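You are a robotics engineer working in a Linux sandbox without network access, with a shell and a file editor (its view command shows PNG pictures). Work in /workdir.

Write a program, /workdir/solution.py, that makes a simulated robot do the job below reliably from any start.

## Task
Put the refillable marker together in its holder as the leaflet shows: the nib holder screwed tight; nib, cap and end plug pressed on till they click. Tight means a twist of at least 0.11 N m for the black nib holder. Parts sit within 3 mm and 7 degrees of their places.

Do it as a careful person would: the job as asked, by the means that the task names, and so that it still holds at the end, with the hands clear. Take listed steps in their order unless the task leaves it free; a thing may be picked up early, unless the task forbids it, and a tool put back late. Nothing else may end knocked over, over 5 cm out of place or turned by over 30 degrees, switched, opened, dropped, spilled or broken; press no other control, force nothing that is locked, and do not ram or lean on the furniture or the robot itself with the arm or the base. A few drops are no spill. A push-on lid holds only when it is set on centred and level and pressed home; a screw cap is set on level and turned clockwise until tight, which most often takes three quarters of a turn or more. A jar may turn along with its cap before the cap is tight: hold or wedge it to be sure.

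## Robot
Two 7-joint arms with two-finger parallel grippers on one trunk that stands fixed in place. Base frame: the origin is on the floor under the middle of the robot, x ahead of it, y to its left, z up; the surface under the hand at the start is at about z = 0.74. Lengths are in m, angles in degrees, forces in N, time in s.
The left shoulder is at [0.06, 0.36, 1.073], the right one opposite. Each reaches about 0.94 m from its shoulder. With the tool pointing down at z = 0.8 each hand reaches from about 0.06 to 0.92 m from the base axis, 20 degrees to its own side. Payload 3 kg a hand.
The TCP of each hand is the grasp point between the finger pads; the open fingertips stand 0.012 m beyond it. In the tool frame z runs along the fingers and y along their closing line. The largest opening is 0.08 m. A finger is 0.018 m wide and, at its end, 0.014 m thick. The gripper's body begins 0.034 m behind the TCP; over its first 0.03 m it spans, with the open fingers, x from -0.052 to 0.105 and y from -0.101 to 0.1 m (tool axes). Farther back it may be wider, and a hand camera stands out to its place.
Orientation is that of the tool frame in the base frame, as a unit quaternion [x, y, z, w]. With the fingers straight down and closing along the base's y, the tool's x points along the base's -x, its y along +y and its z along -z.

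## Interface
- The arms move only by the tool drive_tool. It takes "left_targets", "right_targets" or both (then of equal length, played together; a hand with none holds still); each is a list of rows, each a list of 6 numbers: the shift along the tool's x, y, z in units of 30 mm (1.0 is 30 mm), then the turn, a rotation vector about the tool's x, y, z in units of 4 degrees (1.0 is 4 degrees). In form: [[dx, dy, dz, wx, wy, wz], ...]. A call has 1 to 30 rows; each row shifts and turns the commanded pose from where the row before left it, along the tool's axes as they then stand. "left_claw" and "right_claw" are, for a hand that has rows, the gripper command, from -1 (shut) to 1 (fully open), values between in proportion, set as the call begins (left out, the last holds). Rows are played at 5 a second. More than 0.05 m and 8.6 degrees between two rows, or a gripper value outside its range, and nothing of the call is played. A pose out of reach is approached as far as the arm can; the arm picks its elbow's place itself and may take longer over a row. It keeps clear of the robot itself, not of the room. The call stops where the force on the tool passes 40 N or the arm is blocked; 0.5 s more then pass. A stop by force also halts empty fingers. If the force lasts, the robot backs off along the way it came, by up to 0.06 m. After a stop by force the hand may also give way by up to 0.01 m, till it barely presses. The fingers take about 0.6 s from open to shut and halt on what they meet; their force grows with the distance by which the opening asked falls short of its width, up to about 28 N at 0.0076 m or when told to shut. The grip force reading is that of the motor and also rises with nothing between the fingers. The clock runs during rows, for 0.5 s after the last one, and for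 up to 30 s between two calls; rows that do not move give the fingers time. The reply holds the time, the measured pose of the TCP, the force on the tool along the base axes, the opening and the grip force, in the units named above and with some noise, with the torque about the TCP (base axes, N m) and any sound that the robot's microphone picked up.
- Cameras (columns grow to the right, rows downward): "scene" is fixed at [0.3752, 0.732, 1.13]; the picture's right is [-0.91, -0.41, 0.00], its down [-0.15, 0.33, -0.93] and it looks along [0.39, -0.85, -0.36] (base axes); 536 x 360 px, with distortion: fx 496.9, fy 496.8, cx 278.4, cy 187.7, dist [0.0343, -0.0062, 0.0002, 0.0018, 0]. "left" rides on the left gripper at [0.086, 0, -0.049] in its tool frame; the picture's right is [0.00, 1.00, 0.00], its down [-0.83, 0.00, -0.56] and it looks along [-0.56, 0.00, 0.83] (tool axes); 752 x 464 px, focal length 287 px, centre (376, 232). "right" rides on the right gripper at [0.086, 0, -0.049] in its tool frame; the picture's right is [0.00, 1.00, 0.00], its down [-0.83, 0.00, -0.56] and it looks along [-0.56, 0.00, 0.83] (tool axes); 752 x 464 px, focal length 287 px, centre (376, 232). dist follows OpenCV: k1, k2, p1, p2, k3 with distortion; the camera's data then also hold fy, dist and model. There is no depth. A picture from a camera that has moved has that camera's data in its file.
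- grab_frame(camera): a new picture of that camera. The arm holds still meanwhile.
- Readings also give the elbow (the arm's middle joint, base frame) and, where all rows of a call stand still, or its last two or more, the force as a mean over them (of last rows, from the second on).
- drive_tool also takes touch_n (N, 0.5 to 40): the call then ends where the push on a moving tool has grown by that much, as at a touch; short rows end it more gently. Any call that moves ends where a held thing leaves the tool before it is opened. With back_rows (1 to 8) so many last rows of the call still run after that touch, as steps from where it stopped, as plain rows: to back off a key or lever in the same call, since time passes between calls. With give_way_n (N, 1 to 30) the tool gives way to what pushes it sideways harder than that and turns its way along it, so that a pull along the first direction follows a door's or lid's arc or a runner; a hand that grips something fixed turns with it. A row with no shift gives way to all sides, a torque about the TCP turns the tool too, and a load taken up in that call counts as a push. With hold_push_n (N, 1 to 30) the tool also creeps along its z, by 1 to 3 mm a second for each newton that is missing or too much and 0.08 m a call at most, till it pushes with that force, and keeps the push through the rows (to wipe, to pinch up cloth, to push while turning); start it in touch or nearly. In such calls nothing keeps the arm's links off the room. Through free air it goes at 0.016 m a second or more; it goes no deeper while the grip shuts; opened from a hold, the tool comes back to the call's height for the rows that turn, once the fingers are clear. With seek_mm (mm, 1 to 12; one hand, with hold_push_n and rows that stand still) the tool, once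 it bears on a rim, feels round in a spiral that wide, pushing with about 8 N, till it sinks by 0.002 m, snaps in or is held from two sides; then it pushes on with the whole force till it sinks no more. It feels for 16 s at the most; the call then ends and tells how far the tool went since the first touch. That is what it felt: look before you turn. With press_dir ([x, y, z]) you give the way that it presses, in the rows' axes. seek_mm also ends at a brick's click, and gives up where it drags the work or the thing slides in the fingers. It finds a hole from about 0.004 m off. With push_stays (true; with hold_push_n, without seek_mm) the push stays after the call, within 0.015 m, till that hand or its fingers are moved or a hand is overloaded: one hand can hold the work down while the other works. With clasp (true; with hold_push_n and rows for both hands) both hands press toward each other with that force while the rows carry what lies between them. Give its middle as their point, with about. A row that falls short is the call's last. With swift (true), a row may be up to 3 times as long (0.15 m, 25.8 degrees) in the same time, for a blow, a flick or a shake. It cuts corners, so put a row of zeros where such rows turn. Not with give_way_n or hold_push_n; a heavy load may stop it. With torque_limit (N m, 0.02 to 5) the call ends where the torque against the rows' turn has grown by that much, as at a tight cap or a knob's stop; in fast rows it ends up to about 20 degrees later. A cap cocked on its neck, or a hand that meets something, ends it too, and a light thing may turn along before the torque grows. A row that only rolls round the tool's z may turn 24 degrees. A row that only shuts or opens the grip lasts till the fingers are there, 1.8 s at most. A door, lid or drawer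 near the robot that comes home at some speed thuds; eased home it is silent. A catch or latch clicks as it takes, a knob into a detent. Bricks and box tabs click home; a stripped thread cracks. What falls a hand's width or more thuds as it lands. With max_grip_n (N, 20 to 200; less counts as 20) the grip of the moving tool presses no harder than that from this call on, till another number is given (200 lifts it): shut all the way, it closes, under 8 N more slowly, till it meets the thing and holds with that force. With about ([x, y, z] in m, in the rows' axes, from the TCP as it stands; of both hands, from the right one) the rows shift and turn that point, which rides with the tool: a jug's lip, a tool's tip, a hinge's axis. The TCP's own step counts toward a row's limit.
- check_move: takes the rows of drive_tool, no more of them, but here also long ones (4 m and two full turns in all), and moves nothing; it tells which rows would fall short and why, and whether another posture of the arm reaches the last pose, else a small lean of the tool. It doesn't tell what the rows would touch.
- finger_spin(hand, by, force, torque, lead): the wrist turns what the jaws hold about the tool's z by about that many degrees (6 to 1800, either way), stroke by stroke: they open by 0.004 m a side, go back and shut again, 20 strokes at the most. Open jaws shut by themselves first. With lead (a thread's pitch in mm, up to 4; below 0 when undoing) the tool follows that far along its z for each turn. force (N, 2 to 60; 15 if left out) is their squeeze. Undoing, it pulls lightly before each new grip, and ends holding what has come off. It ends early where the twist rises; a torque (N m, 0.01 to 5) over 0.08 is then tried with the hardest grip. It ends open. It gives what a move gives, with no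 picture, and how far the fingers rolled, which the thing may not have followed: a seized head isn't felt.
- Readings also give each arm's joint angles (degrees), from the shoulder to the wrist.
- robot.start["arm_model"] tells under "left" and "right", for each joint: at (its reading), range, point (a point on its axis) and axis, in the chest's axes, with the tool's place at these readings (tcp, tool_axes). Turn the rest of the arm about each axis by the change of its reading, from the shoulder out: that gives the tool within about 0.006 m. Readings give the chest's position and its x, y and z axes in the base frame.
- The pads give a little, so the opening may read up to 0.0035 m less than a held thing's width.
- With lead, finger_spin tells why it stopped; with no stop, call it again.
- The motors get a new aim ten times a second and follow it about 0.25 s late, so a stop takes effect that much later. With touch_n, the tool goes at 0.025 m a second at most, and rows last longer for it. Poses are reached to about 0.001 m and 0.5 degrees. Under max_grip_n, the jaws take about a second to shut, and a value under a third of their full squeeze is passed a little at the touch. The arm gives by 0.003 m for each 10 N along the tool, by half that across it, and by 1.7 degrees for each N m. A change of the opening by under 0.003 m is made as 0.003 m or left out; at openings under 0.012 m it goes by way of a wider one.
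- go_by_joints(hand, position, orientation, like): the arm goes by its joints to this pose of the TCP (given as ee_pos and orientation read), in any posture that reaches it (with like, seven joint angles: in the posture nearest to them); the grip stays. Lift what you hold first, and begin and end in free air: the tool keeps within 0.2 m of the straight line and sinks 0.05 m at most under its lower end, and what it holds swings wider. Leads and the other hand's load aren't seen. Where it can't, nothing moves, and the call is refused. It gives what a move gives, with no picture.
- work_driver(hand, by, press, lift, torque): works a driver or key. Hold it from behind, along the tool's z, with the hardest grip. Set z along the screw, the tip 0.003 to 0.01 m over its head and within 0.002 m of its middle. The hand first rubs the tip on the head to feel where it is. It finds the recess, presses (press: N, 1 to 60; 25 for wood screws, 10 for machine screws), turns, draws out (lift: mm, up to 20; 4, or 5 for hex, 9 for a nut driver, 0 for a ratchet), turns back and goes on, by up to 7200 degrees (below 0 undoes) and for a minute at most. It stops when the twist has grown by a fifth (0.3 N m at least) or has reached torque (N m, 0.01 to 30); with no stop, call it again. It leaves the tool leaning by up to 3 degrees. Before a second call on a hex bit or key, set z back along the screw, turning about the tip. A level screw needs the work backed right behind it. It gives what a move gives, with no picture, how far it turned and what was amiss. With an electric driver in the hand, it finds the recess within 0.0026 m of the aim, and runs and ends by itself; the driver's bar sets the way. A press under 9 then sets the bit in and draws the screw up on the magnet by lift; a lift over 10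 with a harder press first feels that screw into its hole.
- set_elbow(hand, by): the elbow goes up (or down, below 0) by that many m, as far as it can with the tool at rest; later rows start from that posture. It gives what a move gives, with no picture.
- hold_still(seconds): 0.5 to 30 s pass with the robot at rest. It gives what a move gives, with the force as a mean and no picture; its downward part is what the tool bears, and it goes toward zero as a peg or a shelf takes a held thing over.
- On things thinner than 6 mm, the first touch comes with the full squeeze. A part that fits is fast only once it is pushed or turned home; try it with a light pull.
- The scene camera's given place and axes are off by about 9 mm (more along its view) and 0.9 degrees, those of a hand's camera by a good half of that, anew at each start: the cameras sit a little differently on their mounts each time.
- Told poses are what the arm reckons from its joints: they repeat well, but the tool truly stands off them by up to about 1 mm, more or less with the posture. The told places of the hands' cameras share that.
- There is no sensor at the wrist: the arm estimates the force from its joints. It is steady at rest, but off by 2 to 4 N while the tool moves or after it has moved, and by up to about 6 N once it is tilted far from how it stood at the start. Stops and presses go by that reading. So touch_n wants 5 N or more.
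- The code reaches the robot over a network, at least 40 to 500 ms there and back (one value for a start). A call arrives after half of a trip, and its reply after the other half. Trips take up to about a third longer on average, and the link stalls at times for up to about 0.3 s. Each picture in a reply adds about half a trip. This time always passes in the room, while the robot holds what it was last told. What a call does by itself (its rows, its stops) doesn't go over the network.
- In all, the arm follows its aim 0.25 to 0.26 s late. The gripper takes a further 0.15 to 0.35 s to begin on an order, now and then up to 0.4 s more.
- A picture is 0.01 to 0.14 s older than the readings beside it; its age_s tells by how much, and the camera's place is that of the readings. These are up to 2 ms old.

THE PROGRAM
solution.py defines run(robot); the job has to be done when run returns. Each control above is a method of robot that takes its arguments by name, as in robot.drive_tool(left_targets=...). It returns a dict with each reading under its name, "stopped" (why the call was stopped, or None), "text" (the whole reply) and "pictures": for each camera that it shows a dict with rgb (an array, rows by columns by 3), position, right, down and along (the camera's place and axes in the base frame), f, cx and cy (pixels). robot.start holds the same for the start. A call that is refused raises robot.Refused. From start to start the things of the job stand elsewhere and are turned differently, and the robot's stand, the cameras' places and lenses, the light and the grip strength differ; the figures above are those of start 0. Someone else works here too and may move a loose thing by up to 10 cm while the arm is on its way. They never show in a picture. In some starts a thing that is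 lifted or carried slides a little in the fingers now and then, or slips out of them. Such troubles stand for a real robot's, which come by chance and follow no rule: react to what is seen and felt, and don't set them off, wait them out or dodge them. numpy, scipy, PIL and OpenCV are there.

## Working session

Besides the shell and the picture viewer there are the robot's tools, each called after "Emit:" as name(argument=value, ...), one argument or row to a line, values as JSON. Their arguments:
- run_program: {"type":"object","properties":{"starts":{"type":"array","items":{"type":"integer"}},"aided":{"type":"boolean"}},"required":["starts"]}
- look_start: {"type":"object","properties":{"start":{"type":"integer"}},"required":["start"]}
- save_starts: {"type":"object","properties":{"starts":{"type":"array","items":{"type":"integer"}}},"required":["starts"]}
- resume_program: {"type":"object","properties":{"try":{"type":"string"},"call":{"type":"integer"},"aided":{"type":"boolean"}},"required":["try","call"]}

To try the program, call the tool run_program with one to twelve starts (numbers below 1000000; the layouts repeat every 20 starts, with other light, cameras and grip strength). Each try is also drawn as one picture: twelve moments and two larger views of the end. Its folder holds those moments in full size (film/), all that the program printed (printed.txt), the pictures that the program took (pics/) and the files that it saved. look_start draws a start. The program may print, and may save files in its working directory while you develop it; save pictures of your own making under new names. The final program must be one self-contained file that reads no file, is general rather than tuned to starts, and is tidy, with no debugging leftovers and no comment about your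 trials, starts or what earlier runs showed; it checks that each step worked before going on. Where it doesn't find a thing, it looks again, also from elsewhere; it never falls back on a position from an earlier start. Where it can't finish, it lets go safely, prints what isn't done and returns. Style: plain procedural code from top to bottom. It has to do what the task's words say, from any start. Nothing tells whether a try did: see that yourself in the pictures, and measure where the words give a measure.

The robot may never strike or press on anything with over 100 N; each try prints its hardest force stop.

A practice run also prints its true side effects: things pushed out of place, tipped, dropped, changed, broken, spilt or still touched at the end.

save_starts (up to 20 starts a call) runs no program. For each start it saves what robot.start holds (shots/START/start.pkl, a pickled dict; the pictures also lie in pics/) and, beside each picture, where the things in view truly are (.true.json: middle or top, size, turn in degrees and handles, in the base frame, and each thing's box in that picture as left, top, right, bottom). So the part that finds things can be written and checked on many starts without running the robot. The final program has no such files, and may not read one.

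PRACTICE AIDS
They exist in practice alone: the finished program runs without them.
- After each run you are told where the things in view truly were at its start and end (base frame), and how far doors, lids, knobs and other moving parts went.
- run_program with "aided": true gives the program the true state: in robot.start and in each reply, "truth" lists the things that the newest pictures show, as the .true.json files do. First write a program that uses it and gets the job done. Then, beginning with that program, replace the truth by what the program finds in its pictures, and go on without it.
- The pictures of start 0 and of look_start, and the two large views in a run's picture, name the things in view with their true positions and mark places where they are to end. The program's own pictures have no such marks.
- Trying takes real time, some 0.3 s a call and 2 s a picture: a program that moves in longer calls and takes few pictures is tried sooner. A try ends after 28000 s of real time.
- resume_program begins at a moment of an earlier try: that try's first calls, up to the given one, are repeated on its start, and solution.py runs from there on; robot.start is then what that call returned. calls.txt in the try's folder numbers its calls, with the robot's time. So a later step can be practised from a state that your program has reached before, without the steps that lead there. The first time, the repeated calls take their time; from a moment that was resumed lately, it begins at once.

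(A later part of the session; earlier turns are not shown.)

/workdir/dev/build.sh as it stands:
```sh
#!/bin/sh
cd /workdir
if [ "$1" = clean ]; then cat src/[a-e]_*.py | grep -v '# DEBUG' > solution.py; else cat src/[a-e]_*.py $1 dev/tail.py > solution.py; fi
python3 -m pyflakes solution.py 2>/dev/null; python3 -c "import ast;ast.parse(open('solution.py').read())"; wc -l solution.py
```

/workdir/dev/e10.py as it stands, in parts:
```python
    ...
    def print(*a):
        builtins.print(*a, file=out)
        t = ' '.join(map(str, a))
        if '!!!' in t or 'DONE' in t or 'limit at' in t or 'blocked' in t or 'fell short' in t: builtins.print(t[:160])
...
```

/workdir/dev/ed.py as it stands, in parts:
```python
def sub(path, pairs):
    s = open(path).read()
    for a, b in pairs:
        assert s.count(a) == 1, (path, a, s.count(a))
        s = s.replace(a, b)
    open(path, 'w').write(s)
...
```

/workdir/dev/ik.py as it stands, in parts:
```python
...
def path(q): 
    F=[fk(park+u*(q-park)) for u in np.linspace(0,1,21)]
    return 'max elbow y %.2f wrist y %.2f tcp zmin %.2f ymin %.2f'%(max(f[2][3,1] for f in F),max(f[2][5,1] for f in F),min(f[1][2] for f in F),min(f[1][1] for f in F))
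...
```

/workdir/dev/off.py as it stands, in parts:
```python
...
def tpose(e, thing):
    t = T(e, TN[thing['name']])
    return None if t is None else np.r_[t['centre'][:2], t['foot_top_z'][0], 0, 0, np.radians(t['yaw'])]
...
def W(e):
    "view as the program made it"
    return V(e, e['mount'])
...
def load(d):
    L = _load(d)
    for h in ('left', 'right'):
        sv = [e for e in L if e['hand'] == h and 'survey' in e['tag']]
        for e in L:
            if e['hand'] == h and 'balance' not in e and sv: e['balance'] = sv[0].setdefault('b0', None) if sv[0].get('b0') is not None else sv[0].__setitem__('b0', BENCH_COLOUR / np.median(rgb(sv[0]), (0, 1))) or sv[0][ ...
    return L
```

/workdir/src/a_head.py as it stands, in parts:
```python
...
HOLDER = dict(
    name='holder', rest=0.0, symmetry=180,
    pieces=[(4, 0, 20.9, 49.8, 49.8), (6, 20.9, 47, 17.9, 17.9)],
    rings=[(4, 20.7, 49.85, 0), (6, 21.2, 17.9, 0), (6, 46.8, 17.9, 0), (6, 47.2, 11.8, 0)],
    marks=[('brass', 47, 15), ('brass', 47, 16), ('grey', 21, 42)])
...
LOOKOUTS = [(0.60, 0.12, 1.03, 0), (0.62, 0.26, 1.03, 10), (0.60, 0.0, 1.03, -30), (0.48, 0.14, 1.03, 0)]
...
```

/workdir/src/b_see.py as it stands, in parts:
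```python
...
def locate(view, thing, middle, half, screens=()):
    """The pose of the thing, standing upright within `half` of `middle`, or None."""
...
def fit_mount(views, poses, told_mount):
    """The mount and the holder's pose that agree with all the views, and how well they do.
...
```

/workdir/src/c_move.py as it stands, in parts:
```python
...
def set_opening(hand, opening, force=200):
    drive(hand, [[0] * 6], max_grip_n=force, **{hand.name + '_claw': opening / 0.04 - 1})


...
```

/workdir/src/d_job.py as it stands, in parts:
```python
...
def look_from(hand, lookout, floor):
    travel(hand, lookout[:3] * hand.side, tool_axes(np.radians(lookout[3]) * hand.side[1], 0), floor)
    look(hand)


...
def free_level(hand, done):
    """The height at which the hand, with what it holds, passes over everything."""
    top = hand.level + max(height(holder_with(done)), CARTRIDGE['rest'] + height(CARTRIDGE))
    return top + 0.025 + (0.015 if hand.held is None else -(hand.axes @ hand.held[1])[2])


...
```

```bash
cd /workdir && cat src/d_job.py
```

```text
# ---------------------------------------------------------------------------------------------
# Finding things. `done` lists the parts that are in the holder.

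def look(hand):
    picture = hand.robot.grab_frame(camera=hand.name)['pictures'][hand.name]
    hand.view = make_view(picture, hand.told_mount, hand.mount, hand.balance, hand.opening)


def look_from(hand, lookout, floor):
    travel(hand, lookout[:3] * hand.side, tool_axes(np.radians(lookout[3]) * hand.side[1], 0), floor)
    look(hand)


def spot(hand, thing):
    """Seeks the thing in the last picture, first where it was, then all over the table."""
    screens = [] if hand.held is None else [(hand.part['pieces'], compose(hand.view.tool, hand.held))]
    areas = [(BENCH_MIDDLE, BENCH_HALF)]
    if thing['name'] in hand.seen:
        areas.insert(0, (hand.seen.pop(thing['name'])[:2], (0.01, 0.01)))
    for middle, half in areas:
        pose = locate(hand.view, thing, np.r_[middle, hand.level + thing['rest']], half, screens)
        if pose is not None:
            hand.seen[thing['name']] = pose
            return pose
    return None


def find(hand, thing, floor):
    """The thing's pose as last seen, or else as it shows from one of the lookouts."""
    for lookout in LOOKOUTS:
        if thing['name'] not in hand.seen:
            look_from(hand, lookout, floor)
            spot(hand, thing)
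    if thing['name'] not in hand.seen:
        raise NotDone(f"the {thing['name']} was not found")
    return hand.seen[thing['name']]


def calibrate(hand):
    """Finds how the camera truly sits, from the finger pads and the holder seen from several sides."""
    set_opening(hand, 0.08)
    for _ in range(3):
        look_from(hand, LOOKOUTS[0], free_level(hand, []))
        hand.balance = BENCH_COLOUR / hand.view.median
        hand.mount = mount_by_pads([hand.view], hand.told_mount)
        hand.seen.clear()
        poses, views = [find(hand, HOLDER, free_level(hand, []))], [hand.view]
        for swing, lean, z in ((0, 0, 0.21), (45, 11, 0.16), (-45, 11, 0.16), (0, 25, 0.18)):
            place = poses[-1][:3] + z * UP
            yaw = bearing(hand, place) + np.radians(swing)
            lean = max(np.radians(lean), lean_to_reach(hand, place, yaw))
            travel(hand, place, tool_axes(yaw, lean), free_level(hand, []))
            look(hand)
            if spot(hand, HOLDER) is not None:
                poses.append(hand.seen['holder'])
                views.append(hand.view)
        holder, mount, fit = fit_mount(views, poses, hand.told_mount)
        if len(views) > 3 and fit > 0.7:
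            hand.mount, hand.level, hand.seen['holder'] = mount, holder[2], holder
            return
    raise NotDone(f'the {hand.name} camera gave no steady picture of the holder')


def survey(hand, done):
    """Finds the holder and this hand's parts."""
    hand.seen.clear()
    find(hand, holder_with(done), free_level(hand, done))
    for part in PARTS:
        if part['hand'] == hand.name:
            spot(hand, on_tray(part))


def free_level(hand, done):
    """The height at which the hand, with what it holds, passes over everything."""
    top = hand.level + max(height(holder_with(done)), CARTRIDGE['rest'] + height(CARTRIDGE))
    return top + 0.025 + (0.015 if hand.held is None else -(hand.axes @ hand.held[1])[2])


def check_grip(hand):
    """Takes a picture and measures how the part sits in the fingers."""
    look(hand)
    part = hand.part
    pose = locate_along(hand.view, part, pose_of(compose(hand.view.tool, hand.held)), -height(part) / 2, 0.008)
    if pose is not None:
        hand.held = relative(hand.view.tool, frame_of(pose))


# ---------------------------------------------------------------------------------------------
# Taking a part from where it stands.

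def room(hand, part, done, place, axes):
    """How far the gripper at this pose stays from all things but the part; more than 5 mm is not told."""
    others = [other for other in PARTS if other is not part and other not in done and other['name'] in hand.seen]
    points = np.vstack([hand.seen[thing['name']][:3] + surface(thing) for thing in [*others, holder_with(done)]])
    local = (points - place) @ axes
    return min(0.005, *(np.maximum(low - local, local - high).max(1).min() for low, high in GRIPPER_BOXES))


def choose_grip(hand, part, done):
    """The yaw and lean for taking the part: within reach, with the gripper clear of the rest."""
    pose, holder = hand.seen[part['name']], hand.seen['holder']
    carry = free_level(hand, done) + part['grip'] - 0.01
    far_lean = lean_to_reach(hand, np.r_[holder[:2], carry], bearing(hand, holder) + np.radians(30))
    period = np.radians(part.get('symmetry', 10))
    middle = nearest_turn(pose[5], period, bearing(hand, pose) / 2)
    choices = []
    for yaw in middle + period * np.arange(-6, 7):
        if abs(yaw - bearing(hand, pose)) < np.radians(70):
            lean = max(far_lean, lean_to_reach(hand, np.r_[pose[:2], carry], yaw))
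            clear = room(hand, part, done, grip_place(part, pose, lean), tool_axes(yaw, lean))
            choices.append((clear - 0.005 * lean - 0.001 * abs(yaw - middle), clear, yaw, lean))
    _, clear, yaw, lean = max(choices)
    hand.clear = min(clear, getattr(hand, 'clear', 1))  # DEBUG
    if clear < -0.008:
        raise NotDone(f"there is no room to take the {part['name']}")
    return yaw, lean


def grip_place(part, pose, lean):
    return pose[:3] + UP * (part['grip'] + 0.009 * np.sin(lean))


def pick_up(hand, part, done):
    """Takes the part from where it stands, looking again at each stage in case it was moved."""
    shape = on_tray(part)
    for _ in range(8):
        set_opening(hand, WIDE)
        floor = free_level(hand, done)
        find(hand, holder_with(done), floor)
        if part['name'] not in hand.seen:
            shape = seek(hand, part, done)
        expected = hand.seen[part['name']]
        yaw, lean = choose_grip(hand, part, done)
        travel(hand, grip_place(part, expected, lean) + 0.06 * UP, tool_axes(yaw, lean), floor)
        look(hand)
        above = spot(hand, shape)
        if above is None or np.linalg.norm(above[:2] - expected[:2]) > 0.004:
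            continue
        if 'symmetry' in part:
            yaw = nearest_turn(above[5], np.radians(part['symmetry']), yaw)
        arrived = move(hand, grip_place(part, above, lean), tool_axes(yaw, lean), step=0.005, touch_n=10)
        look(hand)
        pose, _, fit = refine([hand.view], shape, above, [0.002, 0.002, 0, 0.01, 0.01, 0.05])
        if not arrived or fit < 0.33 or np.linalg.norm(pose[:2] - above[:2]) > 0.0025:
            move(hand, hand.place + 0.06 * UP)
            continue
        yaw += (pose[5] - above[5]) * ('symmetry' in part)
        settle(hand, grip_place(part, pose, lean), tool_axes(yaw, lean))
        set_opening(hand, 0)
        if abs(hand.opening - part['width']) > 0.003:
            let_go(hand)
            continue
        hand.part, hand.lean, hand.resting = part, lean, (hand.place, hand.axes)
        hand.held = relative((hand.axes, hand.place), frame_of(np.r_[hand.place[:2], pose[2], 0, 0, yaw]))
        move(hand, hand.place + 0.04 * UP, step=0.012)
        check_grip(hand)
        return
    raise NotDone(f"the {part['name']} could not be picked up")


def come_over(hand, place, axes, done):
    """Goes exactly to the pose, however far the wrist has to turn for it."""
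    floor = free_level(hand, done)
    travel(hand, np.r_[place[:2], floor], wrist_midway(hand, place), floor)
    travel(hand, place, axes, floor)
    settle(hand, place, axes)
    if np.linalg.norm(hand.place - place) > 0.003 or np.abs(hand.axes - axes).max() > 0.15:
        raise NotDone(f'a place is out of the reach of the {hand.name} hand')


def set_down(hand, done):
    """Puts the held part down at its resting place."""
    place, axes = hand.resting
    come_over(hand, place + 0.04 * UP, axes, done)
    move(hand, place + 0.003 * UP, step=0.005, touch_n=6)
    hand.locked = False
    press(hand, place, 6)
    let_go(hand)


# ---------------------------------------------------------------------------------------------
# Getting back a part that is not where it was.

def look_closely(hand, part, middle, done):
    """The pose of the part that rests near `middle`, from three sides; None if it isn't there."""
    floor, views = free_level(hand, done), []
    for yaw in bearing(hand, middle) + np.radians([-60, 0, 60]):
        place = np.r_[middle[:2] - 0.06 * np.array([np.cos(yaw), np.sin(yaw)]), floor]
        travel(hand, place, tool_axes(yaw, lean_to_reach(hand, place, yaw)), floor)
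        look(hand)
        views.append(hand.view)
    return locate_fallen(views, part, middle[:2], (0, 0), find(hand, holder_with(done), floor))


def lift_fallen(hand, part, pose, done):
    """Takes a part that lies or is upside down from above, near its foot and with the camera on that side."""
    part_axes, foot = frame_of(pose)
    axis = part_axes[:, 2]
    lowest = max(hand.level, foot[2] + (surface(part) @ part_axes[2]).min())
    places = foot + np.outer(np.linspace(max(part['grip'] - 0.035, 0.005), 0.005, 5), axis)
    places[:, 2] = np.maximum(places[:, 2], lowest + 0.0135)
    yaws = [np.arctan2(axis[1], axis[0])] if axis[2] > -0.7 else bearing(hand, foot) + np.radians([0, -45, 45])
    grips = [(place, tool_axes(yaw, 0)) for place in places for yaw in yaws]
    place, axes = max(grips, key=lambda grip: room(hand, part, done, *grip))
    if room(hand, part, done, place, axes) < -0.008:
        raise NotDone(f"there is no room to take the fallen {part['name']}")
    set_opening(hand, part['width'] + 0.016)
    come_over(hand, np.r_[place[:2], free_level(hand, done)], axes, done)
    if not move(hand, place, axes, step=0.005, touch_n=8):
        move(hand, hand.place + 0.001 * UP)
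    set_opening(hand, 0)
    if abs(hand.opening - part['width']) > 0.004:
        let_go(hand)
        return
    hand.part, hand.resting = part, (hand.place, axes)
    hand.held = relative((hand.axes, np.r_[place[:2], hand.place[2]]), (part_axes, foot))
    move(hand, hand.place + 0.04 * UP, step=0.012)


def hand_over(giver, taker):
    """The taker comes along the part's axis and grips its top; if it has it, the giver lets go."""
    part, side = giver.part, giver.side[1]
    angle = np.arccos(np.clip(-giver.held[0][2, 2], -1, 1))
    crossed = angle > np.radians(135)
    half = side * (np.pi if crossed else angle) / 2
    swing_to(giver, MEETING, turn([-half, 0, 0]) @ tool_axes(-side * np.pi / 2, 0), FINGERS_INWARD)
    axes = turn([half, 0, 0]) @ tool_axes(0 if crossed else side * np.pi / 2, 0)
    frame = compose((giver.axes, giver.place), giver.held)
    place = frame[1] + part['grip'] * frame[0][:, 2]
    set_opening(taker, WIDE)
    swing_to(taker, place - 0.08 * axes[:, 2], axes, FINGERS_INWARD)
    if move(taker, place, axes, step=0.005, touch_n=10):
        settle(taker, place, axes)
        set_opening(taker, 0)
    leaving = taker
    if abs(taker.opening - part['width']) < 0.004:
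        taker.part, taker.held, giver.held = part, relative((taker.axes, taker.place), frame), None
        leaving = giver
    set_opening(leaving, WIDE)
    move(leaving, leaving.place - 0.08 * leaving.axes[:, 2])
    park(leaving)


def stand_up(hand, part, pose, done):
    """Stands the fallen part upright on the table in front of the holder; tells where it is then."""
    other = hand.other
    place = hand.seen['holder'][:3] + [-0.14, 0, part['grip']]
    other.resting = place, tool_axes(bearing(other, place), 0)
    try:
        lift_fallen(hand, part, pose, done)
        park(hand)
        if hand.held is not None:
            hand_over(hand, other)
    finally:
        park(hand)
        park(other)
    for carrier in (hand, other):
        if carrier.held is not None:
            set_down(carrier, done)
            park(carrier)
            return carrier.resting[0]
    return pose[:3]


def seek(hand, part, done):
    """Finds the part anew and sees that it stands upright; gives its shape as it then stands."""
    floor = free_level(hand, done)
    for back in (0, 0.15, 0):
        views = []
        for lookout in LOOKOUTS:
            look_from(hand, np.subtract(lookout, (back, 0, 0, 0)), floor)
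            views.append(hand.view)
            pose = spot(hand, on_tray(part))
            if pose is not None and (hand.part is not part or np.linalg.norm((pose[:3] - hand.resting[0])[:2]) < 0.004):
                return on_tray(part)
        holder = find(hand, holder_with(done), floor)
        pose = locate_fallen(views, part, np.subtract(BENCH_MIDDLE, (back, 0)), BENCH_HALF, holder)
        if pose is not None:
            axes, foot = frame_of(pose)
            pose = look_closely(hand, part, foot + axes[:, 2] * height(part) / 2, done)
        if pose is not None and not upright(pose):
            pose = look_closely(hand, part, stand_up(hand, part, pose, done), done)
        if pose is not None and upright(pose):
            hand.seen[part['name']] = pose
            return off_tray(part, pose[2] - hand.level)
    raise NotDone(f"the {part['name']} was not found standing")


# ---------------------------------------------------------------------------------------------
# Putting a part into the marker.

def aim(hand, foot, part_yaw):
    """The tool's pose that has the held part's foot at `foot`."""
    yaw = bearing(hand, foot)
    if 'symmetry' in hand.part:
        ahead = pose_of((tool_axes(0, hand.lean) @ hand.held[0], foot))[5]
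        yaw = nearest_turn(part_yaw - ahead, np.radians(hand.part['symmetry']), yaw)
    axes = tool_axes(yaw, hand.lean)
    return foot - axes @ hand.held[1], axes


def line_up(hand, done, nudge):
    """Brings the held part to just over the marker, on its axis."""
    marker = holder_with(done)
    gap = 0.025
    for _ in range(8):
        holder = find(hand, marker, free_level(hand, done))
        offset = turn(bearing(hand, holder) * UP) @ np.r_[nudge, height(marker) + gap]
        place, axes = aim(hand, holder[:3] + offset, holder[5])
        travel(hand, place, axes, free_level(hand, done))
        check_grip(hand)
        holder = spot(hand, marker)
        if holder is not None:
            corrected, axes = aim(hand, holder[:3] + offset, holder[5])
            steady = np.linalg.norm(corrected - place) < 0.003
            if steady and gap < 0.01:
                settle(hand, corrected, axes)
                return
            gap = 0.008 if steady else 0.025
    raise NotDone(f"the {hand.part['name']} could not be lined up with the holder")


def lower_in(hand, part, done):
    """Lowers the part into its seat and pushes; if it does not enter, lifts it and tells so."""
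    start, axes = hand.place, hand.axes
    rim = hand.level + height(holder_with(done))
    seat = hand.level + part['home'] + part.get('thread', 0)
    goal = start + UP * (seat - compose((axes, start), hand.held)[1][2])
    hand.locked = False
    move(hand, goal + 0.003 * UP, step=0.005, touch_n=6)
    press(hand, goal, 7)
    if hand.place[2] - goal[2] < rim - seat - 0.0015:
        press(hand, goal, part['push'])
        if hand.place[2] - goal[2] < part['entered']:
            return True
    move(hand, start, axes, step=0.005)
    return False


def screw_tight(hand, part, proud):
    """Turns the part clockwise through its whole thread and on, until a firm grip meets a firm twist."""
    holder = hand.seen['holder']
    swing = np.radians(30 if hand.lean else 50)
    yaw = bearing(hand, holder) + swing
    seated = grip_place(part, holder[:3] + part['home'] * UP, hand.lean)
    lead = part['pitch'] / (2 * np.pi)
    to_go = part['thread'] / lead + np.radians(90)
    hand.locked = False
    for _ in range(32):
        place, axes = seated + max(proud, 0) * UP, tool_axes(yaw, hand.lean)
        travel(hand, place, axes, 0)
        settle(hand, place, axes)
        if to_go > 0:
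            set_opening(hand, 0, TURNING_GRIP)
            move(hand, place - 2 * swing * lead * UP, tool_axes(yaw - 2 * swing, hand.lean))
        else:
            set_opening(hand, 0)
            move(hand, place, tool_axes(yaw - np.radians(20), hand.lean), turn_step=2, torque_limit=TIGHT)
        turned = Rotation.from_matrix(axes.T @ hand.axes).magnitude()
        if to_go <= 0 and turned < np.radians(10):
            hand.locked = True
            break
        to_go = to_go - turned if to_go > 0 else swing
        proud -= turned * lead
        set_opening(hand, part['width'] + 0.012)


def standing_proud(hand, part, done):
    """How far the part stands over its seat, as a new picture shows it; None if it isn't there."""
    look(hand)
    holder = spot(hand, holder_with(done + [part]))
    if holder is None:
        return None
    marker = holder_with(done)
    home = np.r_[holder[:3] + part['home'] * UP, holder[3:]]
    pose = locate_along(hand.view, part, home, 0, height(marker) - part['home'], [(marker['pieces'], frame_of(holder))])
    return None if pose is None else pose[2] - home[2]


def leave_in_marker(hand, part, done):
    """Opens the fingers and lifts them off; a part that clings to one of them is first gripped anew."""
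    open_fingers(hand)
    for _ in range(3):
        if standing_proud(hand, part, done) is not None:
            break
        set_opening(hand, 0)
        open_fingers(hand)
    move(hand, hand.place + 0.04 * UP)


def press_with_fingertips(hand, part, proud):
    holder = hand.seen['holder']
    axes = tool_axes(bearing(hand, holder), hand.lean)
    goal = holder[:3] + UP * (part['home'] + part['shoulder']) - axes @ [0.007 * (hand.lean > 0), 0, 0.012]
    above = goal + UP * (proud + height(part) - part['shoulder'] + 0.008)
    move(hand, np.r_[hand.place[:2], max(hand.place[2], above[2])])
    move(hand, above, axes)
    set_opening(hand, part['tips'])
    settle(hand, above, axes)
    move(hand, goal + 0.003 * UP, step=0.005, touch_n=6)
    press(hand, goal, part['push'] + 4)


def fit_part(hand, part, done):
    """Takes the part, puts it into the marker, and sees that it is home."""
    for nudge in NUDGES:
        try:
            if hand.held is None:
                pick_up(hand, part, done)
            line_up(hand, done, nudge)
            if lower_in(hand, part, done):
                break
        except Slipped as trouble:
            print(f'Trying again: {trouble}.')
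            hand.seen.pop(part['name'], None)
            set_opening(hand, WIDE)
            over_marker = 'holder' in hand.seen and np.linalg.norm(hand.place[:2] - hand.seen['holder'][:2]) < 0.01
            if over_marker and standing_proud(hand, part, done) is not None:
                break
    else:
        raise NotDone(f"the {part['name']} did not go into its seat")
    leave_in_marker(hand, part, done)
    for tries_left in (3, 2, 1, 0):
        proud = standing_proud(hand, part, done)
        if proud is None:
            move(hand, hand.place + 0.01 * UP, turn([0, 0, np.radians(15) * hand.side[1]]) @ hand.axes)
        elif proud < 0.002 and (hand.locked or not part.get('locks')):
            return
        elif tries_left and 'thread' in part:
            screw_tight(hand, part, proud)
            leave_in_marker(hand, part, done)
        elif tries_left:
            press_with_fingertips(hand, part, proud)
            let_go(hand)
    raise NotDone(f"the {part['name']} is not home")


def run(robot):
    left, right = make_hand(robot, 'left'), make_hand(robot, 'right')
    left.other, right.other = right, left
    done = []
    try:
        park(left)
        calibrate(right)
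        park(right)
        calibrate(left)
        for hand in (left, right):
            survey(hand, done)
            for part in PARTS:
                if part['hand'] == hand.name:
                    fit_part(hand, part, done)
                    done.append(part)
            park(hand)
        print('The marker is put together.')
    except (NotDone, robot.Refused) as trouble:
        print(f'Stopped: {trouble}. Not fitted:', ', '.join(part['name'] for part in PARTS[len(done):]) or 'nothing')
        for hand in sorted((left, right), key=lambda hand: hand.held is not None):
            try:
                park(hand)
                if hand.held is not None:
                    set_down(hand, done)
                    park(hand)
            except (NotDone, robot.Refused) as trouble:
                print(f'The {hand.name} hand could not be taken clear: {trouble}.')
```

```bash
cd /workdir && ls runs | head -50; ls runs | wc -l; for f in $(ls -d runs/*/); do g=$(find $f -name full.txt | head -1); [ -n "$g" ] && grep -h '< fit_mount' $g | sed -E 's/.*, ([0-9.]+)\) *$/\1/' | tr '\n' ' ' | sed "s|^|$f |"; echo; done | awk 'NF>1' | tail -100
```

```text
002_start1
003_start1
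004_start1
005_start1
006_start1
007_start1
008_start1
009_start1
010_start17
010_start22
010_start43
010_start5
011_start100
011_start101
011_start102
011_start103
011_start104
011_start106
011_start107
011_start108
011_start109
011_start110
011_start111
011_start37
012_start106
013_start200
013_start208
014_start208
015_start201
015_start202
015_start203
015_start205
015_start206
015_start217
015_start220
015_start228
016_start204
016_start207
016_start209
016_start210
016_start211
016_start212
016_start213
016_start214
016_start215
016_start216
016_start218
016_start219
017_start300
017_start301
103
runs/013_start200/ 0.8147 0.7998 
runs/013_start208/ 0.7790 0.9162 
runs/015_start201/ 0.8770 0.8714 
runs/015_start202/ 0.8657 0.8371 
runs/015_start203/ 0.8867 0.8415 
runs/015_start205/ 0.9177 0.9289 
runs/015_start206/ 0.8080 0.8607 
runs/015_start217/ 0.8575 0.9304 
runs/015_start220/ 0.8680 0.8878 
runs/015_start228/ 0.8398 0.8577 
runs/016_start204/ 0.9070 0.8948 
runs/016_start207/ 0.7624 0.8544 
runs/016_start209/ 0.8946 0.8322 
runs/016_start210/ 0.9050 0.9058 
runs/016_start211/ 0.8808 0.8750 
runs/016_start212/ 0.7414 0.7449 
runs/016_start213/ 0.8755 0.7638 
runs/016_start214/ 0.9040 0.8183 
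runs/016_start215/ 0.7402 0.8276 
runs/016_start216/ 0.8513 0.8688 
runs/016_start218/ 0.8552 0.8974 
runs/016_start219/ 0.8403 0.8610 
runs/018_start300/ 0.9151 0.8615 
runs/022_start320/ 0.8156 0.8776 
runs/022_start321/ 0.8488 0.8881 
runs/022_start322/ 0.8969 0.9049 
runs/022_start323/ 0.8075 0.8277 
runs/022_start324/ 0.8321 0.8038 
runs/022_start325/ 0.8785 0.8527 
runs/022_start326/ 0.8771 0.9092 
runs/022_start327/ 0.7710 0.8642 
runs/022_start328/ 0.8719 0.9011 
runs/022_start329/ 0.8663 0.8484 
runs/022_start330/ 0.9056 0.7563 
runs/022_start331/ 0.8763 0.8446 
runs/024_start340/ 0.8040 0.8650 
runs/024_start342/ 0.9363 0.8724 
runs/024_start343/ 0.8618 0.8529 
runs/024_start345/ 0.9106 0.7808 
runs/024_start347/ 0.8785 0.8832 
runs/024_start349/ 0.9133 0.8076 
runs/024_start351/ 0.8781 0.8570 
runs/024_start354/ 0.8427 0.7704 
runs/028_start360/ 0.7738 0.8035 
runs/028_start361/ 0.9151 0.9268 
runs/028_start362/ 0.8670 0.8731 
runs/029_start360/ 0.7816 0.8317 
runs/029_start362/ 0.8506 0.8903 
runs/029_start363/ 0.8367 0.8856 
runs/029_start364/ 0.9139 0.7703 
runs/031_start360/ 0.7676 0.8188 
runs/031_start362/ 0.8330 0.8323 
runs/031_start365/ 0.8343 0.8409 
runs/031_start366/ 0.7832 0.8926 
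runs/031_start367/ 0.6671 0.6597 0.6346 
runs/031_start368/ 0.8600 0.8573 
```

```bash
cd /workdir && cat dev/off.py; cat dev/ed.py; cat dev/pv.py; ls runs/031_start367; head -40 runs/031_start367/full.txt
```

```text
import sys, glob, time, pickle, json; sys.path.insert(0, '/workdir/dev')
import data
from data import load, rgb, T, grid, HOLD, CAM_R
for f in sorted(glob.glob('/workdir/src/[a-d]_*.py')): exec(compile(open(f).read(), f, 'exec'))
TN = dict(zip([p['name'] for p in PARTS] + ['holder'], ['marker barrel', 'teal ink cartridge', 'teal collar', 'black nib holder', 'felt nib', 'white marker cap', 'teal end plug', HOLD]))
def V(e, mount=None):
    p = dict(e['pic']); p['rgb'] = rgb(e)
    v = make_view(p, e['told'], e['told'].copy() if mount is None else mount, e.get('balance', np.ones(3)), e['last'][e['hand'] + '_opening']); v.rgb = p['rgb']; return v
def tpose(e, thing):
    t = T(e, TN[thing['name']])
    return None if t is None else np.r_[t['centre'][:2], t['foot_top_z'][0], 0, 0, np.radians(t['yaw'])]
def ent(L, tag): return [e for e in L if e['tag'] == tag][0]
def draw(view, items, scale=3, crop=None, gamma=0.8):
    im = cv2.resize((255 * (view.rgb / 255.) ** gamma).astype(np.uint8), None, fx=scale, fy=scale, interpolation=cv2.INTER_CUBIC); allp = []
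    for shape, fr, *scr in items:
        P, uv, n = contour(view, shape, frame_of(fr) if len(fr) == 6 else fr, *scr); allp.append(uv)
        for u in uv: cv2.circle(im, tuple(int(round(v)) for v in (u + 0.5) * scale - 0.5), 1, (255, 0, 0), -1)
    if crop:
        u = np.vstack(allp); c = ((u.min(0) + u.max(0)) / 2 * scale).astype(int) if len(u) else np.array([376, 232]) * scale
        im = cv2.copyMakeBorder(im, crop[1], crop[1], crop[0], crop[0], 0)
        im = im[c[1] + crop[1] // 2:c[1] + crop[1] // 2 + crop[1], c[0] + crop[0] // 2:c[0] + crop[0] // 2 + crop[0]]
    return im
def W(e):
    "view as the program made it"
    return V(e, e['mount'])
def byn(L, n): return [e for e in L if e['n'] == n][0]

_load = load
def load(d):
    L = _load(d)
    for h in ('left', 'right'):
        sv = [e for e in L if e['hand'] == h and 'survey' in e['tag']]
        for e in L:
            if e['hand'] == h and 'balance' not in e and sv: e['balance'] = sv[0].setdefault('b0', None) if sv[0].get('b0') is not None else sv[0].__setitem__('b0', BENCH_COLOUR / np.median(rgb(sv[0]), (0, 1))) or sv[0]['b0']
    return L
def sub(path, pairs):
    s = open(path).read()
    for a, b in pairs:
        assert s.count(a) == 1, (path, a, s.count(a))
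        s = s.replace(a, b)
    open(path, 'w').write(s)
def between(path, a, b, new):
    s = open(path).read(); i = s.index(a); j = s.index(b, i + 1)
    open(path, 'w').write(s[:i] + new + s[j:])
from off import *
# pv.py rundir n1 n2 ... : montage of pictures
L=load('/workdir/runs/'+sys.argv[1]); ims=[]
for n in sys.argv[2:]:
    e=byn(L,int(n)); im=rgb(e).copy(); cv2.putText(im,n,(5,20),0,0.7,(255,0,0),2); ims.append(im)
if len(ims)%2: ims.append(0*ims[0])
cv2.imwrite('/workdir/m1.png',np.vstack([np.hstack(ims[i:i+2]) for i in range(0,len(ims),2)])[...,::-1])
calls.txt
film
film.png
full.txt
log.pkl
pics
printed.txt
solution.py
1 t2 l [500.0, 360.2, 1020.5] [-0.1, -0.1, 0.0] F [1.6, 0.3, -0.9] Mz 0.05 op 0.08 0.1   
> calibrate r
  2 t3 r [620.6, -282.3, 990.4] [0.0, 0.1, 0.1] F [0.1, -1.3, 0.0] Mz -0.15 op 0.08 0.1   
  3 t5 r [600.7, -120.1, 1030.0] [-0.1, 0.1, -0.0] F [-1.0, -0.6, -0.3] Mz -0.18 op 0.08 0.0   
  4 picture 
  5 t7 r [600.2, -119.5, 1030.3] [0.0, 0.1, 0.1] F [0.1, -0.1, 1.4] Mz -0.16 op 0.08 0.2   
  6 picture 
  > spot r holder
  < spot [692.9, -2.4, 740.0] [0.0, 0.0, 113.3] [(0.75, 0.98), (0.75, 0.98)]
  7 t10 r [693.0, -2.7, 950.4] [0.2, -0.2, 29.4] F [-0.5, -0.6, 0.0] Mz 0.01 op 0.08 0.1   
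  8 picture 
  > spot r holder
  < spot [693.3, -2.2, 740.0] [0.0, 0.0, 113.0] [(0.79, 1.0), (0.78, 1.0)]
  9 t13 r [693.7, -1.7, 900.2] [-0.2, -10.8, 74.6] F [1.2, 1.3, 0.1] Mz -0.13 op 0.08 0.0   
  10 picture 
  > spot r holder
  < spot [694.3, -2.1, 740.0] [0.0, 0.0, 113.0] [(0.73, 1.0), (0.47, 0.97)]
  11 t18 r [694.1, -2.9, 899.7] [0.1, -11.2, -16.1] F [1.3, -0.2, -1.5] Mz -0.06 op 0.08 0.0   
  12 picture 
  > spot r holder
  < spot [692.8, -2.7, 740.0] [0.0, 0.0, 112.7] [(0.69, 1.0), (0.37, 0.82)]
  13 t21 r [693.1, -2.4, 921.1] [0.3, -25.1, 29.7] F [-0.6, 0.9, -0.9] Mz -0.01 op 0.08 0.0   
  14 picture 
  > spot r holder
  < spot [693.8, -2.6, 740.0] [0.0, 0.0, 113.1] [(0.61, 1.0), (0.27, 0.74)]
  > fit_mount .. .. [85.6, 0.7, -49.3] [-26.9, -26.8, 87.2]
  < fit_mount ([694.2, -2.2, 740.5] [0.0, 0.0, 113.1], [94.2, 4.2, -49.5] [-27.2, -27.1, 87.0], 0.6671) 
  15 t24 r [599.4, -120.4, 1029.5] [0.2, 0.1, -0.3] F [0.3, -0.1, 1.2] Mz -0.11 op 0.08 0.1   
  16 picture 
  17 t26 r [600.5, -119.4, 1029.9] [-0.5, 0.0, 0.1] F [0.6, -1.5, -0.1] Mz -0.12 op 0.08 0.1   
  18 picture 
  > spot r holder
  < spot [692.6, -2.2, 740.0] [0.0, 0.0, 113.1] [(0.76, 0.98), (0.76, 0.98)]
  19 t29 r [692.4, -1.9, 950.0] [-0.0, -0.1, 29.5] F [0.0, -0.2, -0.6] Mz -0.25 op 0.08 0.1   
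  20 picture 
  > spot r holder
  < spot [693.3, -2.5, 740.0] [0.0, 0.0, 113.1] [(0.76, 1.0), (0.61, 0.99)]
  21 t32 r [693.1, -1.9, 900.6] [-0.1, -11.2, 74.6] F [0.7, 0.5, -0.1] Mz -0.1 op 0.08 0.1   
  22 picture 
  > spot r holder
```

```bash
cd /workdir/dev && cat > cal.py <<'E'
from off import *
import copy
def rounds(L, h):
    es=[e for e in L if e['hand']==h and e['tag'].endswith('calibrate')]
    return es[:6]
for run in sys.argv[1:]:
    L=load('/workdir/runs/'+run)
    for h in ('right','left'):
        es=rounds(L,h)
        if len(es)<6: continue
        es=es[1:]
        out=[]
        ref=None
        for k,d in ((0,0),(1,0.004),(2,0.004),(4,0.004),(1,0.012),(3,0.012),(2,0.04),(4,0.04)):
            views=[W(e) for e in es]
            poses=[]; singles=[]
            for i,v in enumerate(views):
                if i<k: v.tool=(v.tool[0], v.tool[1]+np.array([0.6,0.8,0])*d)
                t=tpose(es[i],HOLDER)
                mid=(t[:3] if t is not None else es[-1]['seen']['holder'][:3])+(np.array([0.6,0.8,0])*d if i<k else 0)
                p=locate(v,HOLDER,np.r_[mid[:2],0.74],(0.012,0.012)); poses.append(p); singles.append(max(m[0] for m in v.merits))
            hp,m,fit=fit_mount(views,poses,es[0]['told'])
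            if ref is None: ref=m; out.append('singles %.2f'%np.mean(singles))
            out.append('%d/%d:%.2f(%.1f)'%(k,1000*d,fit,1000*np.abs(m-ref)[:3].max()))
        print(run,h,*out,flush=True)
E
python3 cal.py 031_start367 031_start368 031_start360 2>&1 | tail -20
```

```text
031_start367 right singles 0.72 0/0:0.67(0.0) 1/4:0.59(0.7) 2/4:0.54(1.7) 4/4:0.54(0.7) 1/12:0.56(0.3) 3/12:0.37(4.4) 2/40:0.22(6.1) 4/40:0.33(1.0)
031_start368 right singles 0.92 0/0:0.86(0.0) 1/4:0.77(0.2) 2/4:0.63(1.3) 4/4:0.74(0.1) 1/12:0.77(0.5) 3/12:0.43(2.4) 2/40:0.26(9.1) 4/40:0.35(1.9)
031_start368 left singles 0.88 0/0:0.86(0.0) 1/4:0.80(1.5) 2/4:0.69(1.5) 4/4:0.77(0.0) 1/12:0.68(4.7) 3/12:0.42(3.0) 2/40:0.29(10.0) 4/40:0.22(4.6)
031_start360 right singles 0.81 0/0:0.77(0.0) 1/4:0.67(0.8) 2/4:0.56(1.5) 4/4:0.71(0.0) 1/12:0.68(0.6) 3/12:0.33(3.6) 2/40:0.25(5.1) 4/40:0.34(4.2)
031_start360 left singles 0.77 0/0:0.82(0.0) 1/4:0.71(0.9) 2/4:0.65(2.0) 4/4:0.74(0.1) 1/12:0.68(0.1) 3/12:0.50(3.2) 2/40:0.20(14.3) 4/40:0.31(6.1)
```

```bash
cd /workdir && python3 - <<'E'
import sys; sys.path.insert(0,'dev')
from ed import *
sub('src/d_job.py', [("""    set_opening(hand, 0.08)
    for _ in range(3):
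        look_from(hand, LOOKOUTS[0], free_level(hand, []))""", """    set_opening(hand, 0.08)
    for least_fit in (0.7, 0.6, 0.5):
        look_from(hand, LOOKOUTS[0], free_level(hand, []))"""),
("if len(views) > 3 and fit > 0.7:", "if len(views) > 3 and fit > least_fit:")])
E
dev/build.sh
```

```text
1222 solution.py
```

Emit:
run_program(
  starts=[367,322,203,362],
  aided=true,
)

```text
start 367: the program ran to its end; ended at 592 s after 383 calls; force stops 0; side effects: none; picture: runs/032_start367/film.png
truly, at the start (base frame, m): steel marker holder middle [0.694, -0.003, 0.764], turned -67.0 degrees; marker barrel middle [0.679, 0.248, 0.797], turned -90.0 degrees; teal ink cartridge middle [0.679, 0.172, 0.799], turned -90.0 degrees; teal collar middle [0.601, 0.21, 0.754], turned -90.0 degrees; black nib holder middle [0.679, -0.132, 0.766], turned -90.0 degrees; felt nib middle [0.599, -0.132, 0.764], turned -90.0 degrees; white marker cap middle [0.679, -0.208, 0.775], turned -90.0 degrees; teal end plug middle [0.599, -0.208, 0.754], turned -90.0 degrees; nib tray middle [0.639, -0.17, 0.75], turned -90.0 degrees; barrel tray middle [0.639, 0.21, 0.753], turned -90.0 degrees; marker leaflet middle [0.909, -0.091, 0.873], turned -95.0 degrees
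truly, at the end (base frame, m): steel marker holder middle [0.694, -0.003, 0.764], turned -67.0 degrees; marker barrel middle [0.694, -0.003, 0.814], turned -68.0 degrees; teal ink cartridge middle [0.694, -0.003, 0.828], turned -111.0 degrees; teal collar middle [0.694, -0.003, 0.851], turned -115.0 degrees; black nib holder middle [0.694, -0.003, 0.876], turned -77.0 degrees; felt nib middle [0.694, -0.003, 0.9], turned -60.0 degrees; white marker cap middle [0.694, -0.003, 0.901], turned -69.0 degrees; teal end plug middle [0.694, -0.003, 0.933], turned -71.0 degrees; barrel tray middle [0.639, 0.211, 0.753], turned -90.0 degrees; nib tray middle [0.639, -0.17, 0.75], turned -90.0 degrees
The marker is put together.
{'elbow': 0.37, 'fit_mount': 3, 'clear': 5.0, 'check_grip': 23, 'lower_in': 8}

start 322: the program ran to its end; ended at 508 s after 335 calls; force stops 0; side effects: none; picture: runs/032_start322/film.png
truly, at the start (base frame, m): steel marker holder middle [0.586, 0.071, 0.764], turned -36.0 degrees; marker barrel middle [0.681, 0.31, 0.797], turned -100.0 degrees; teal ink cartridge middle [0.667, 0.236, 0.799], turned -100.0 degrees; teal collar middle [0.598, 0.287, 0.754], turned -100.0 degrees; black nib holder middle [0.679, -0.082, 0.766], turned -90.0 degrees; felt nib middle [0.599, -0.082, 0.764], turned -90.0 degrees; white marker cap middle [0.679, -0.158, 0.775], turned -90.0 degrees; teal end plug middle [0.599, -0.158, 0.754], turned -90.0 degrees; barrel tray middle [0.635, 0.28, 0.753], turned -100.0 degrees; nib tray middle [0.639, -0.12, 0.75], turned -90.0 degrees; marker leaflet middle [0.893, 0.096, 0.873], turned -92.0 degrees
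truly, at the end (base frame, m): steel marker holder middle [0.586, 0.071, 0.764], turned -36.0 degrees; marker barrel middle [0.586, 0.071, 0.814], turned -158.0 degrees; teal ink cartridge middle [0.586, 0.071, 0.828], turned -121.0 degrees; teal collar middle [0.586, 0.071, 0.851], turned -131.0 degrees; black nib holder middle [0.586, 0.071, 0.876], turned -66.0 degrees; felt nib middle [0.586, 0.071, 0.9], turned -51.0 degrees; white marker cap middle [0.586, 0.071, 0.901], turned -61.0 degrees; teal end plug middle [0.586, 0.071, 0.933], turned -61.0 degrees; barrel tray middle [0.635, 0.281, 0.753], turned -101.0 degrees; nib tray middle [0.639, -0.12, 0.75], turned -90.0 degrees
The marker is put together.
{'elbow': 0.36, 'clear': 5.0}

start 203: the program ran to its end; ended at 474 s after 353 calls; force stops 0; side effects: none; picture: runs/032_start203/film.png
truly, at the start (base frame, m): steel marker holder middle [0.649, 0.019, 0.764], turned 89.0 degrees; marker barrel middle [0.686, 0.262, 0.797], turned -104.0 degrees; teal ink cartridge middle [0.667, 0.188, 0.799], turned -104.0 degrees; teal collar middle [0.601, 0.244, 0.754], turned -104.0 degrees; black nib holder middle [0.687, -0.164, 0.766], turned -95.0 degrees; felt nib middle [0.607, -0.156, 0.764], turned -95.0 degrees; white marker cap middle [0.68, -0.24, 0.775], turned -95.0 degrees; teal end plug middle [0.6, -0.232, 0.754], turned -95.0 degrees; nib tray middle [0.643, -0.198, 0.75], turned -95.0 degrees; barrel tray middle [0.638, 0.235, 0.753], turned -104.0 degrees; marker leaflet middle [0.868, 0.139, 0.873], turned -88.0 degrees
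truly, at the end (base frame, m): steel marker holder middle [0.649, 0.019, 0.764], turned 89.0 degrees; marker barrel middle [0.649, 0.019, 0.814], turned -153.0 degrees; teal ink cartridge middle [0.649, 0.019, 0.828], turned -129.0 degrees; teal collar middle [0.649, 0.019, 0.851], turned -127.0 degrees; black nib holder middle [0.649, 0.019, 0.876], turned -68.0 degrees; felt nib middle [0.649, 0.019, 0.9], turned -66.0 degrees; white marker cap middle [0.649, 0.019, 0.901], turned -66.0 degrees; teal end plug middle [0.649, 0.019, 0.933], turned -72.0 degrees; barrel tray middle [0.638, 0.235, 0.753], turned -105.0 degrees; nib tray middle [0.643, -0.198, 0.75], turned -95.0 degrees
The marker is put together.
{'elbow': 0.37, 'choose_grip': 9, 'clear': 5.0, 'check_grip': 22, 'slid': {'cap': 18}}

start 362: the program ran to its end; ended at 529 s after 327 calls; force stops 0; side effects: none; picture: runs/032_start362/film.png
truly, at the start (base frame, m): steel marker holder middle [0.586, 0.071, 0.764], turned -36.0 degrees; marker barrel middle [0.681, 0.31, 0.797], turned -100.0 degrees; teal ink cartridge middle [0.667, 0.236, 0.799], turned -100.0 degrees; teal collar middle [0.598, 0.287, 0.754], turned -100.0 degrees; black nib holder middle [0.679, -0.082, 0.766], turned -90.0 degrees; felt nib middle [0.599, -0.082, 0.764], turned -90.0 degrees; white marker cap middle [0.679, -0.158, 0.775], turned -90.0 degrees; teal end plug middle [0.599, -0.158, 0.754], turned -90.0 degrees; nib tray middle [0.639, -0.12, 0.75], turned -90.0 degrees; barrel tray middle [0.635, 0.28, 0.753], turned -100.0 degrees
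truly, at the end (base frame, m): steel marker holder middle [0.586, 0.071, 0.764], turned -36.0 degrees; marker barrel middle [0.586, 0.071, 0.814], turned -97.0 degrees; teal ink cartridge middle [0.586, 0.072, 0.828], turned -120.0 degrees; teal collar middle [0.586, 0.071, 0.851], turned -135.0 degrees; black nib holder middle [0.586, 0.071, 0.876], turned -65.0 degrees; felt nib middle [0.586, 0.071, 0.9], turned -32.0 degrees; white marker cap middle [0.586, 0.071, 0.901], turned -62.0 degrees; teal end plug middle [0.586, 0.071, 0.933], turned -60.0 degrees; barrel tray middle [0.635, 0.28, 0.753], turned -100.0 degrees; nib tray middle [0.639, -0.12, 0.75], turned -90.0 degrees
The marker is put together.
{'elbow': 0.36, 'clear': 5.0, 'slid': {'barrel': 3}}
```

```bash
cd /workdir && cat dev/x22.py; awk 'length>120' src/*.py | grep -v DEBUG; for r in 031_start360 031_start366 031_start368 031_start362; do echo == $r; cat runs/$r/printed.txt | cut -c1-300; done
```

```text
def run(robot):
    "drops one part on purpose, then lets pick_up get it back"
    left, right = make_hand(robot, 'left'), make_hand(robot, 'right')
    left.other, right.other = right, left
    rng = np.random.default_rng(int(robot.start['pictures']['left']['rgb'].sum()))
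    part = _VICTIMS[rng.integers(len(_VICTIMS))]
    hand = left if part['hand'] == 'left' else right
    park(left); calibrate(right); park(right); calibrate(left); park(left)
    done = []
    survey(hand, done)
    pick_up(hand, part, done)
    holder = hand.seen['holder']
    at = np.r_[hand.place[:2] + rng.uniform(-0.04, 0.04, 2) + [-0.09, 0] if rng.random() < 0.5 else hand.place[:2] + rng.uniform(0.1, 0.4) * (holder[:2] - hand.place[:2]), hand.level + part['grip'] + 0.075]
    travel(hand, at, tool_axes(rng.uniform(-1.2, 1.2), rng.choice([-0.45, 0.2, 0])), free_level(hand, done))
    hand.held = None; set_opening(hand, WIDE); robot.hold_still(seconds=3)
    hand.seen.pop(part['name'])
    print('dropped', part['name'], 'call', robot.n)
    try:
        pick_up(hand, part, done)
        print('picked up again', hand.opening)
        set_down(hand, done)
    except (NotDone, robot.Refused) as t: print('FAILED', t)
    park(hand); look_from(hand, LOOKOUTS[3], 1.0)

_VICTIMS = [CAP, CAP, BARREL]
GRIPPER_BOXES = np.array([[(-0.055, -0.105, -0.3), (0.11, 0.105, -0.034)], [(-0.012, -0.05, -0.034), (0.012, 0.05, 0.012)]])
== 031_start360
dropped barrel call 49
FAILED the barrel was not found standing
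{'elbow': 0.47, 'pick_up': 2, 'choose_grip': 1, 'clear': 5.0, 'check_grip': 1, 'seek': 1}
== 031_start366
dropped barrel call 47
FAILED the barrel was not found standing
{'elbow': 0.41, 'pick_up': 2, 'choose_grip': 1, 'clear': 5.0, 'check_grip': 1, 'seek': 1}
== 031_start368
dropped cap call 47
FAILED there is no room to take the fallen cap
{'elbow': 0.4, 'pick_up': 2, 'choose_grip': 1, 'clear': 5.0, 'check_grip': 1, 'seek': 1, 'stand_up': 1}
== 031_start362
", line 585, in move
    return all(drive(hand, rows[first:first + 30], **options) for first in range(0, count, 30))
  File "solution.py", line 585, in <genexpr>
    return all(drive(hand, rows[first:first + 30], **options) for first in range(0, count, 30))
               ~~~~~^^^^^^^^^^^^^^^^^^^^^^^^^^^^^^^^^^^^^^^^^
  File "solution.py", line 570, in drive
    take_reading(hand, reply)
    ~~~~~~~~~~~~^^^^^^^^^^^^^
  File "solution.py", line 564, in take_reading
    raise Slipped(f"the {hand.part['name']} slipped out of the fingers")
<run_path>.Slipped: the barrel slipped out of the fingers

{'elbow': 0.37, 'pick_up': 1, 'choose_grip': 1, 'clear': 5.0, 'check_grip': 1, 'slid': {'barrel': 41}}
```

```bash
cd /workdir && python3 - <<'E'
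import sys; sys.path.insert(0,'dev')
from ed import *
s=open('src/a_head.py').read()
old="""GRIPPER_BOXES = np.array([[(-0.055, -0.105, -0.3), (0.11, 0.105, -0.034)], [(-0.012, -0.05, -0.034), (0.012, 0.05, 0.012)]])"""
if old in s:
    sub('src/a_head.py', [(old, """GRIPPER_BOXES = np.array([[(-0.055, -0.105, -0.3), (0.11, 0.105, -0.034)],
                          [(-0.012, -0.05, -0.034), (0.012, 0.05, 0.012)]])""")])
E
grep -n "least_fit" src/d_job.py; dev/build.sh clean; grep -c DEBUG solution.py; cp solution.py dev/clean_v3.py; rm -rf dev/src_v3; cp -r src dev/src_v3
```

```text
43:    for least_fit in (0.7, 0.6, 0.5):
59:        if len(views) > 3 and fit > least_fit:
1139 solution.py
0
```

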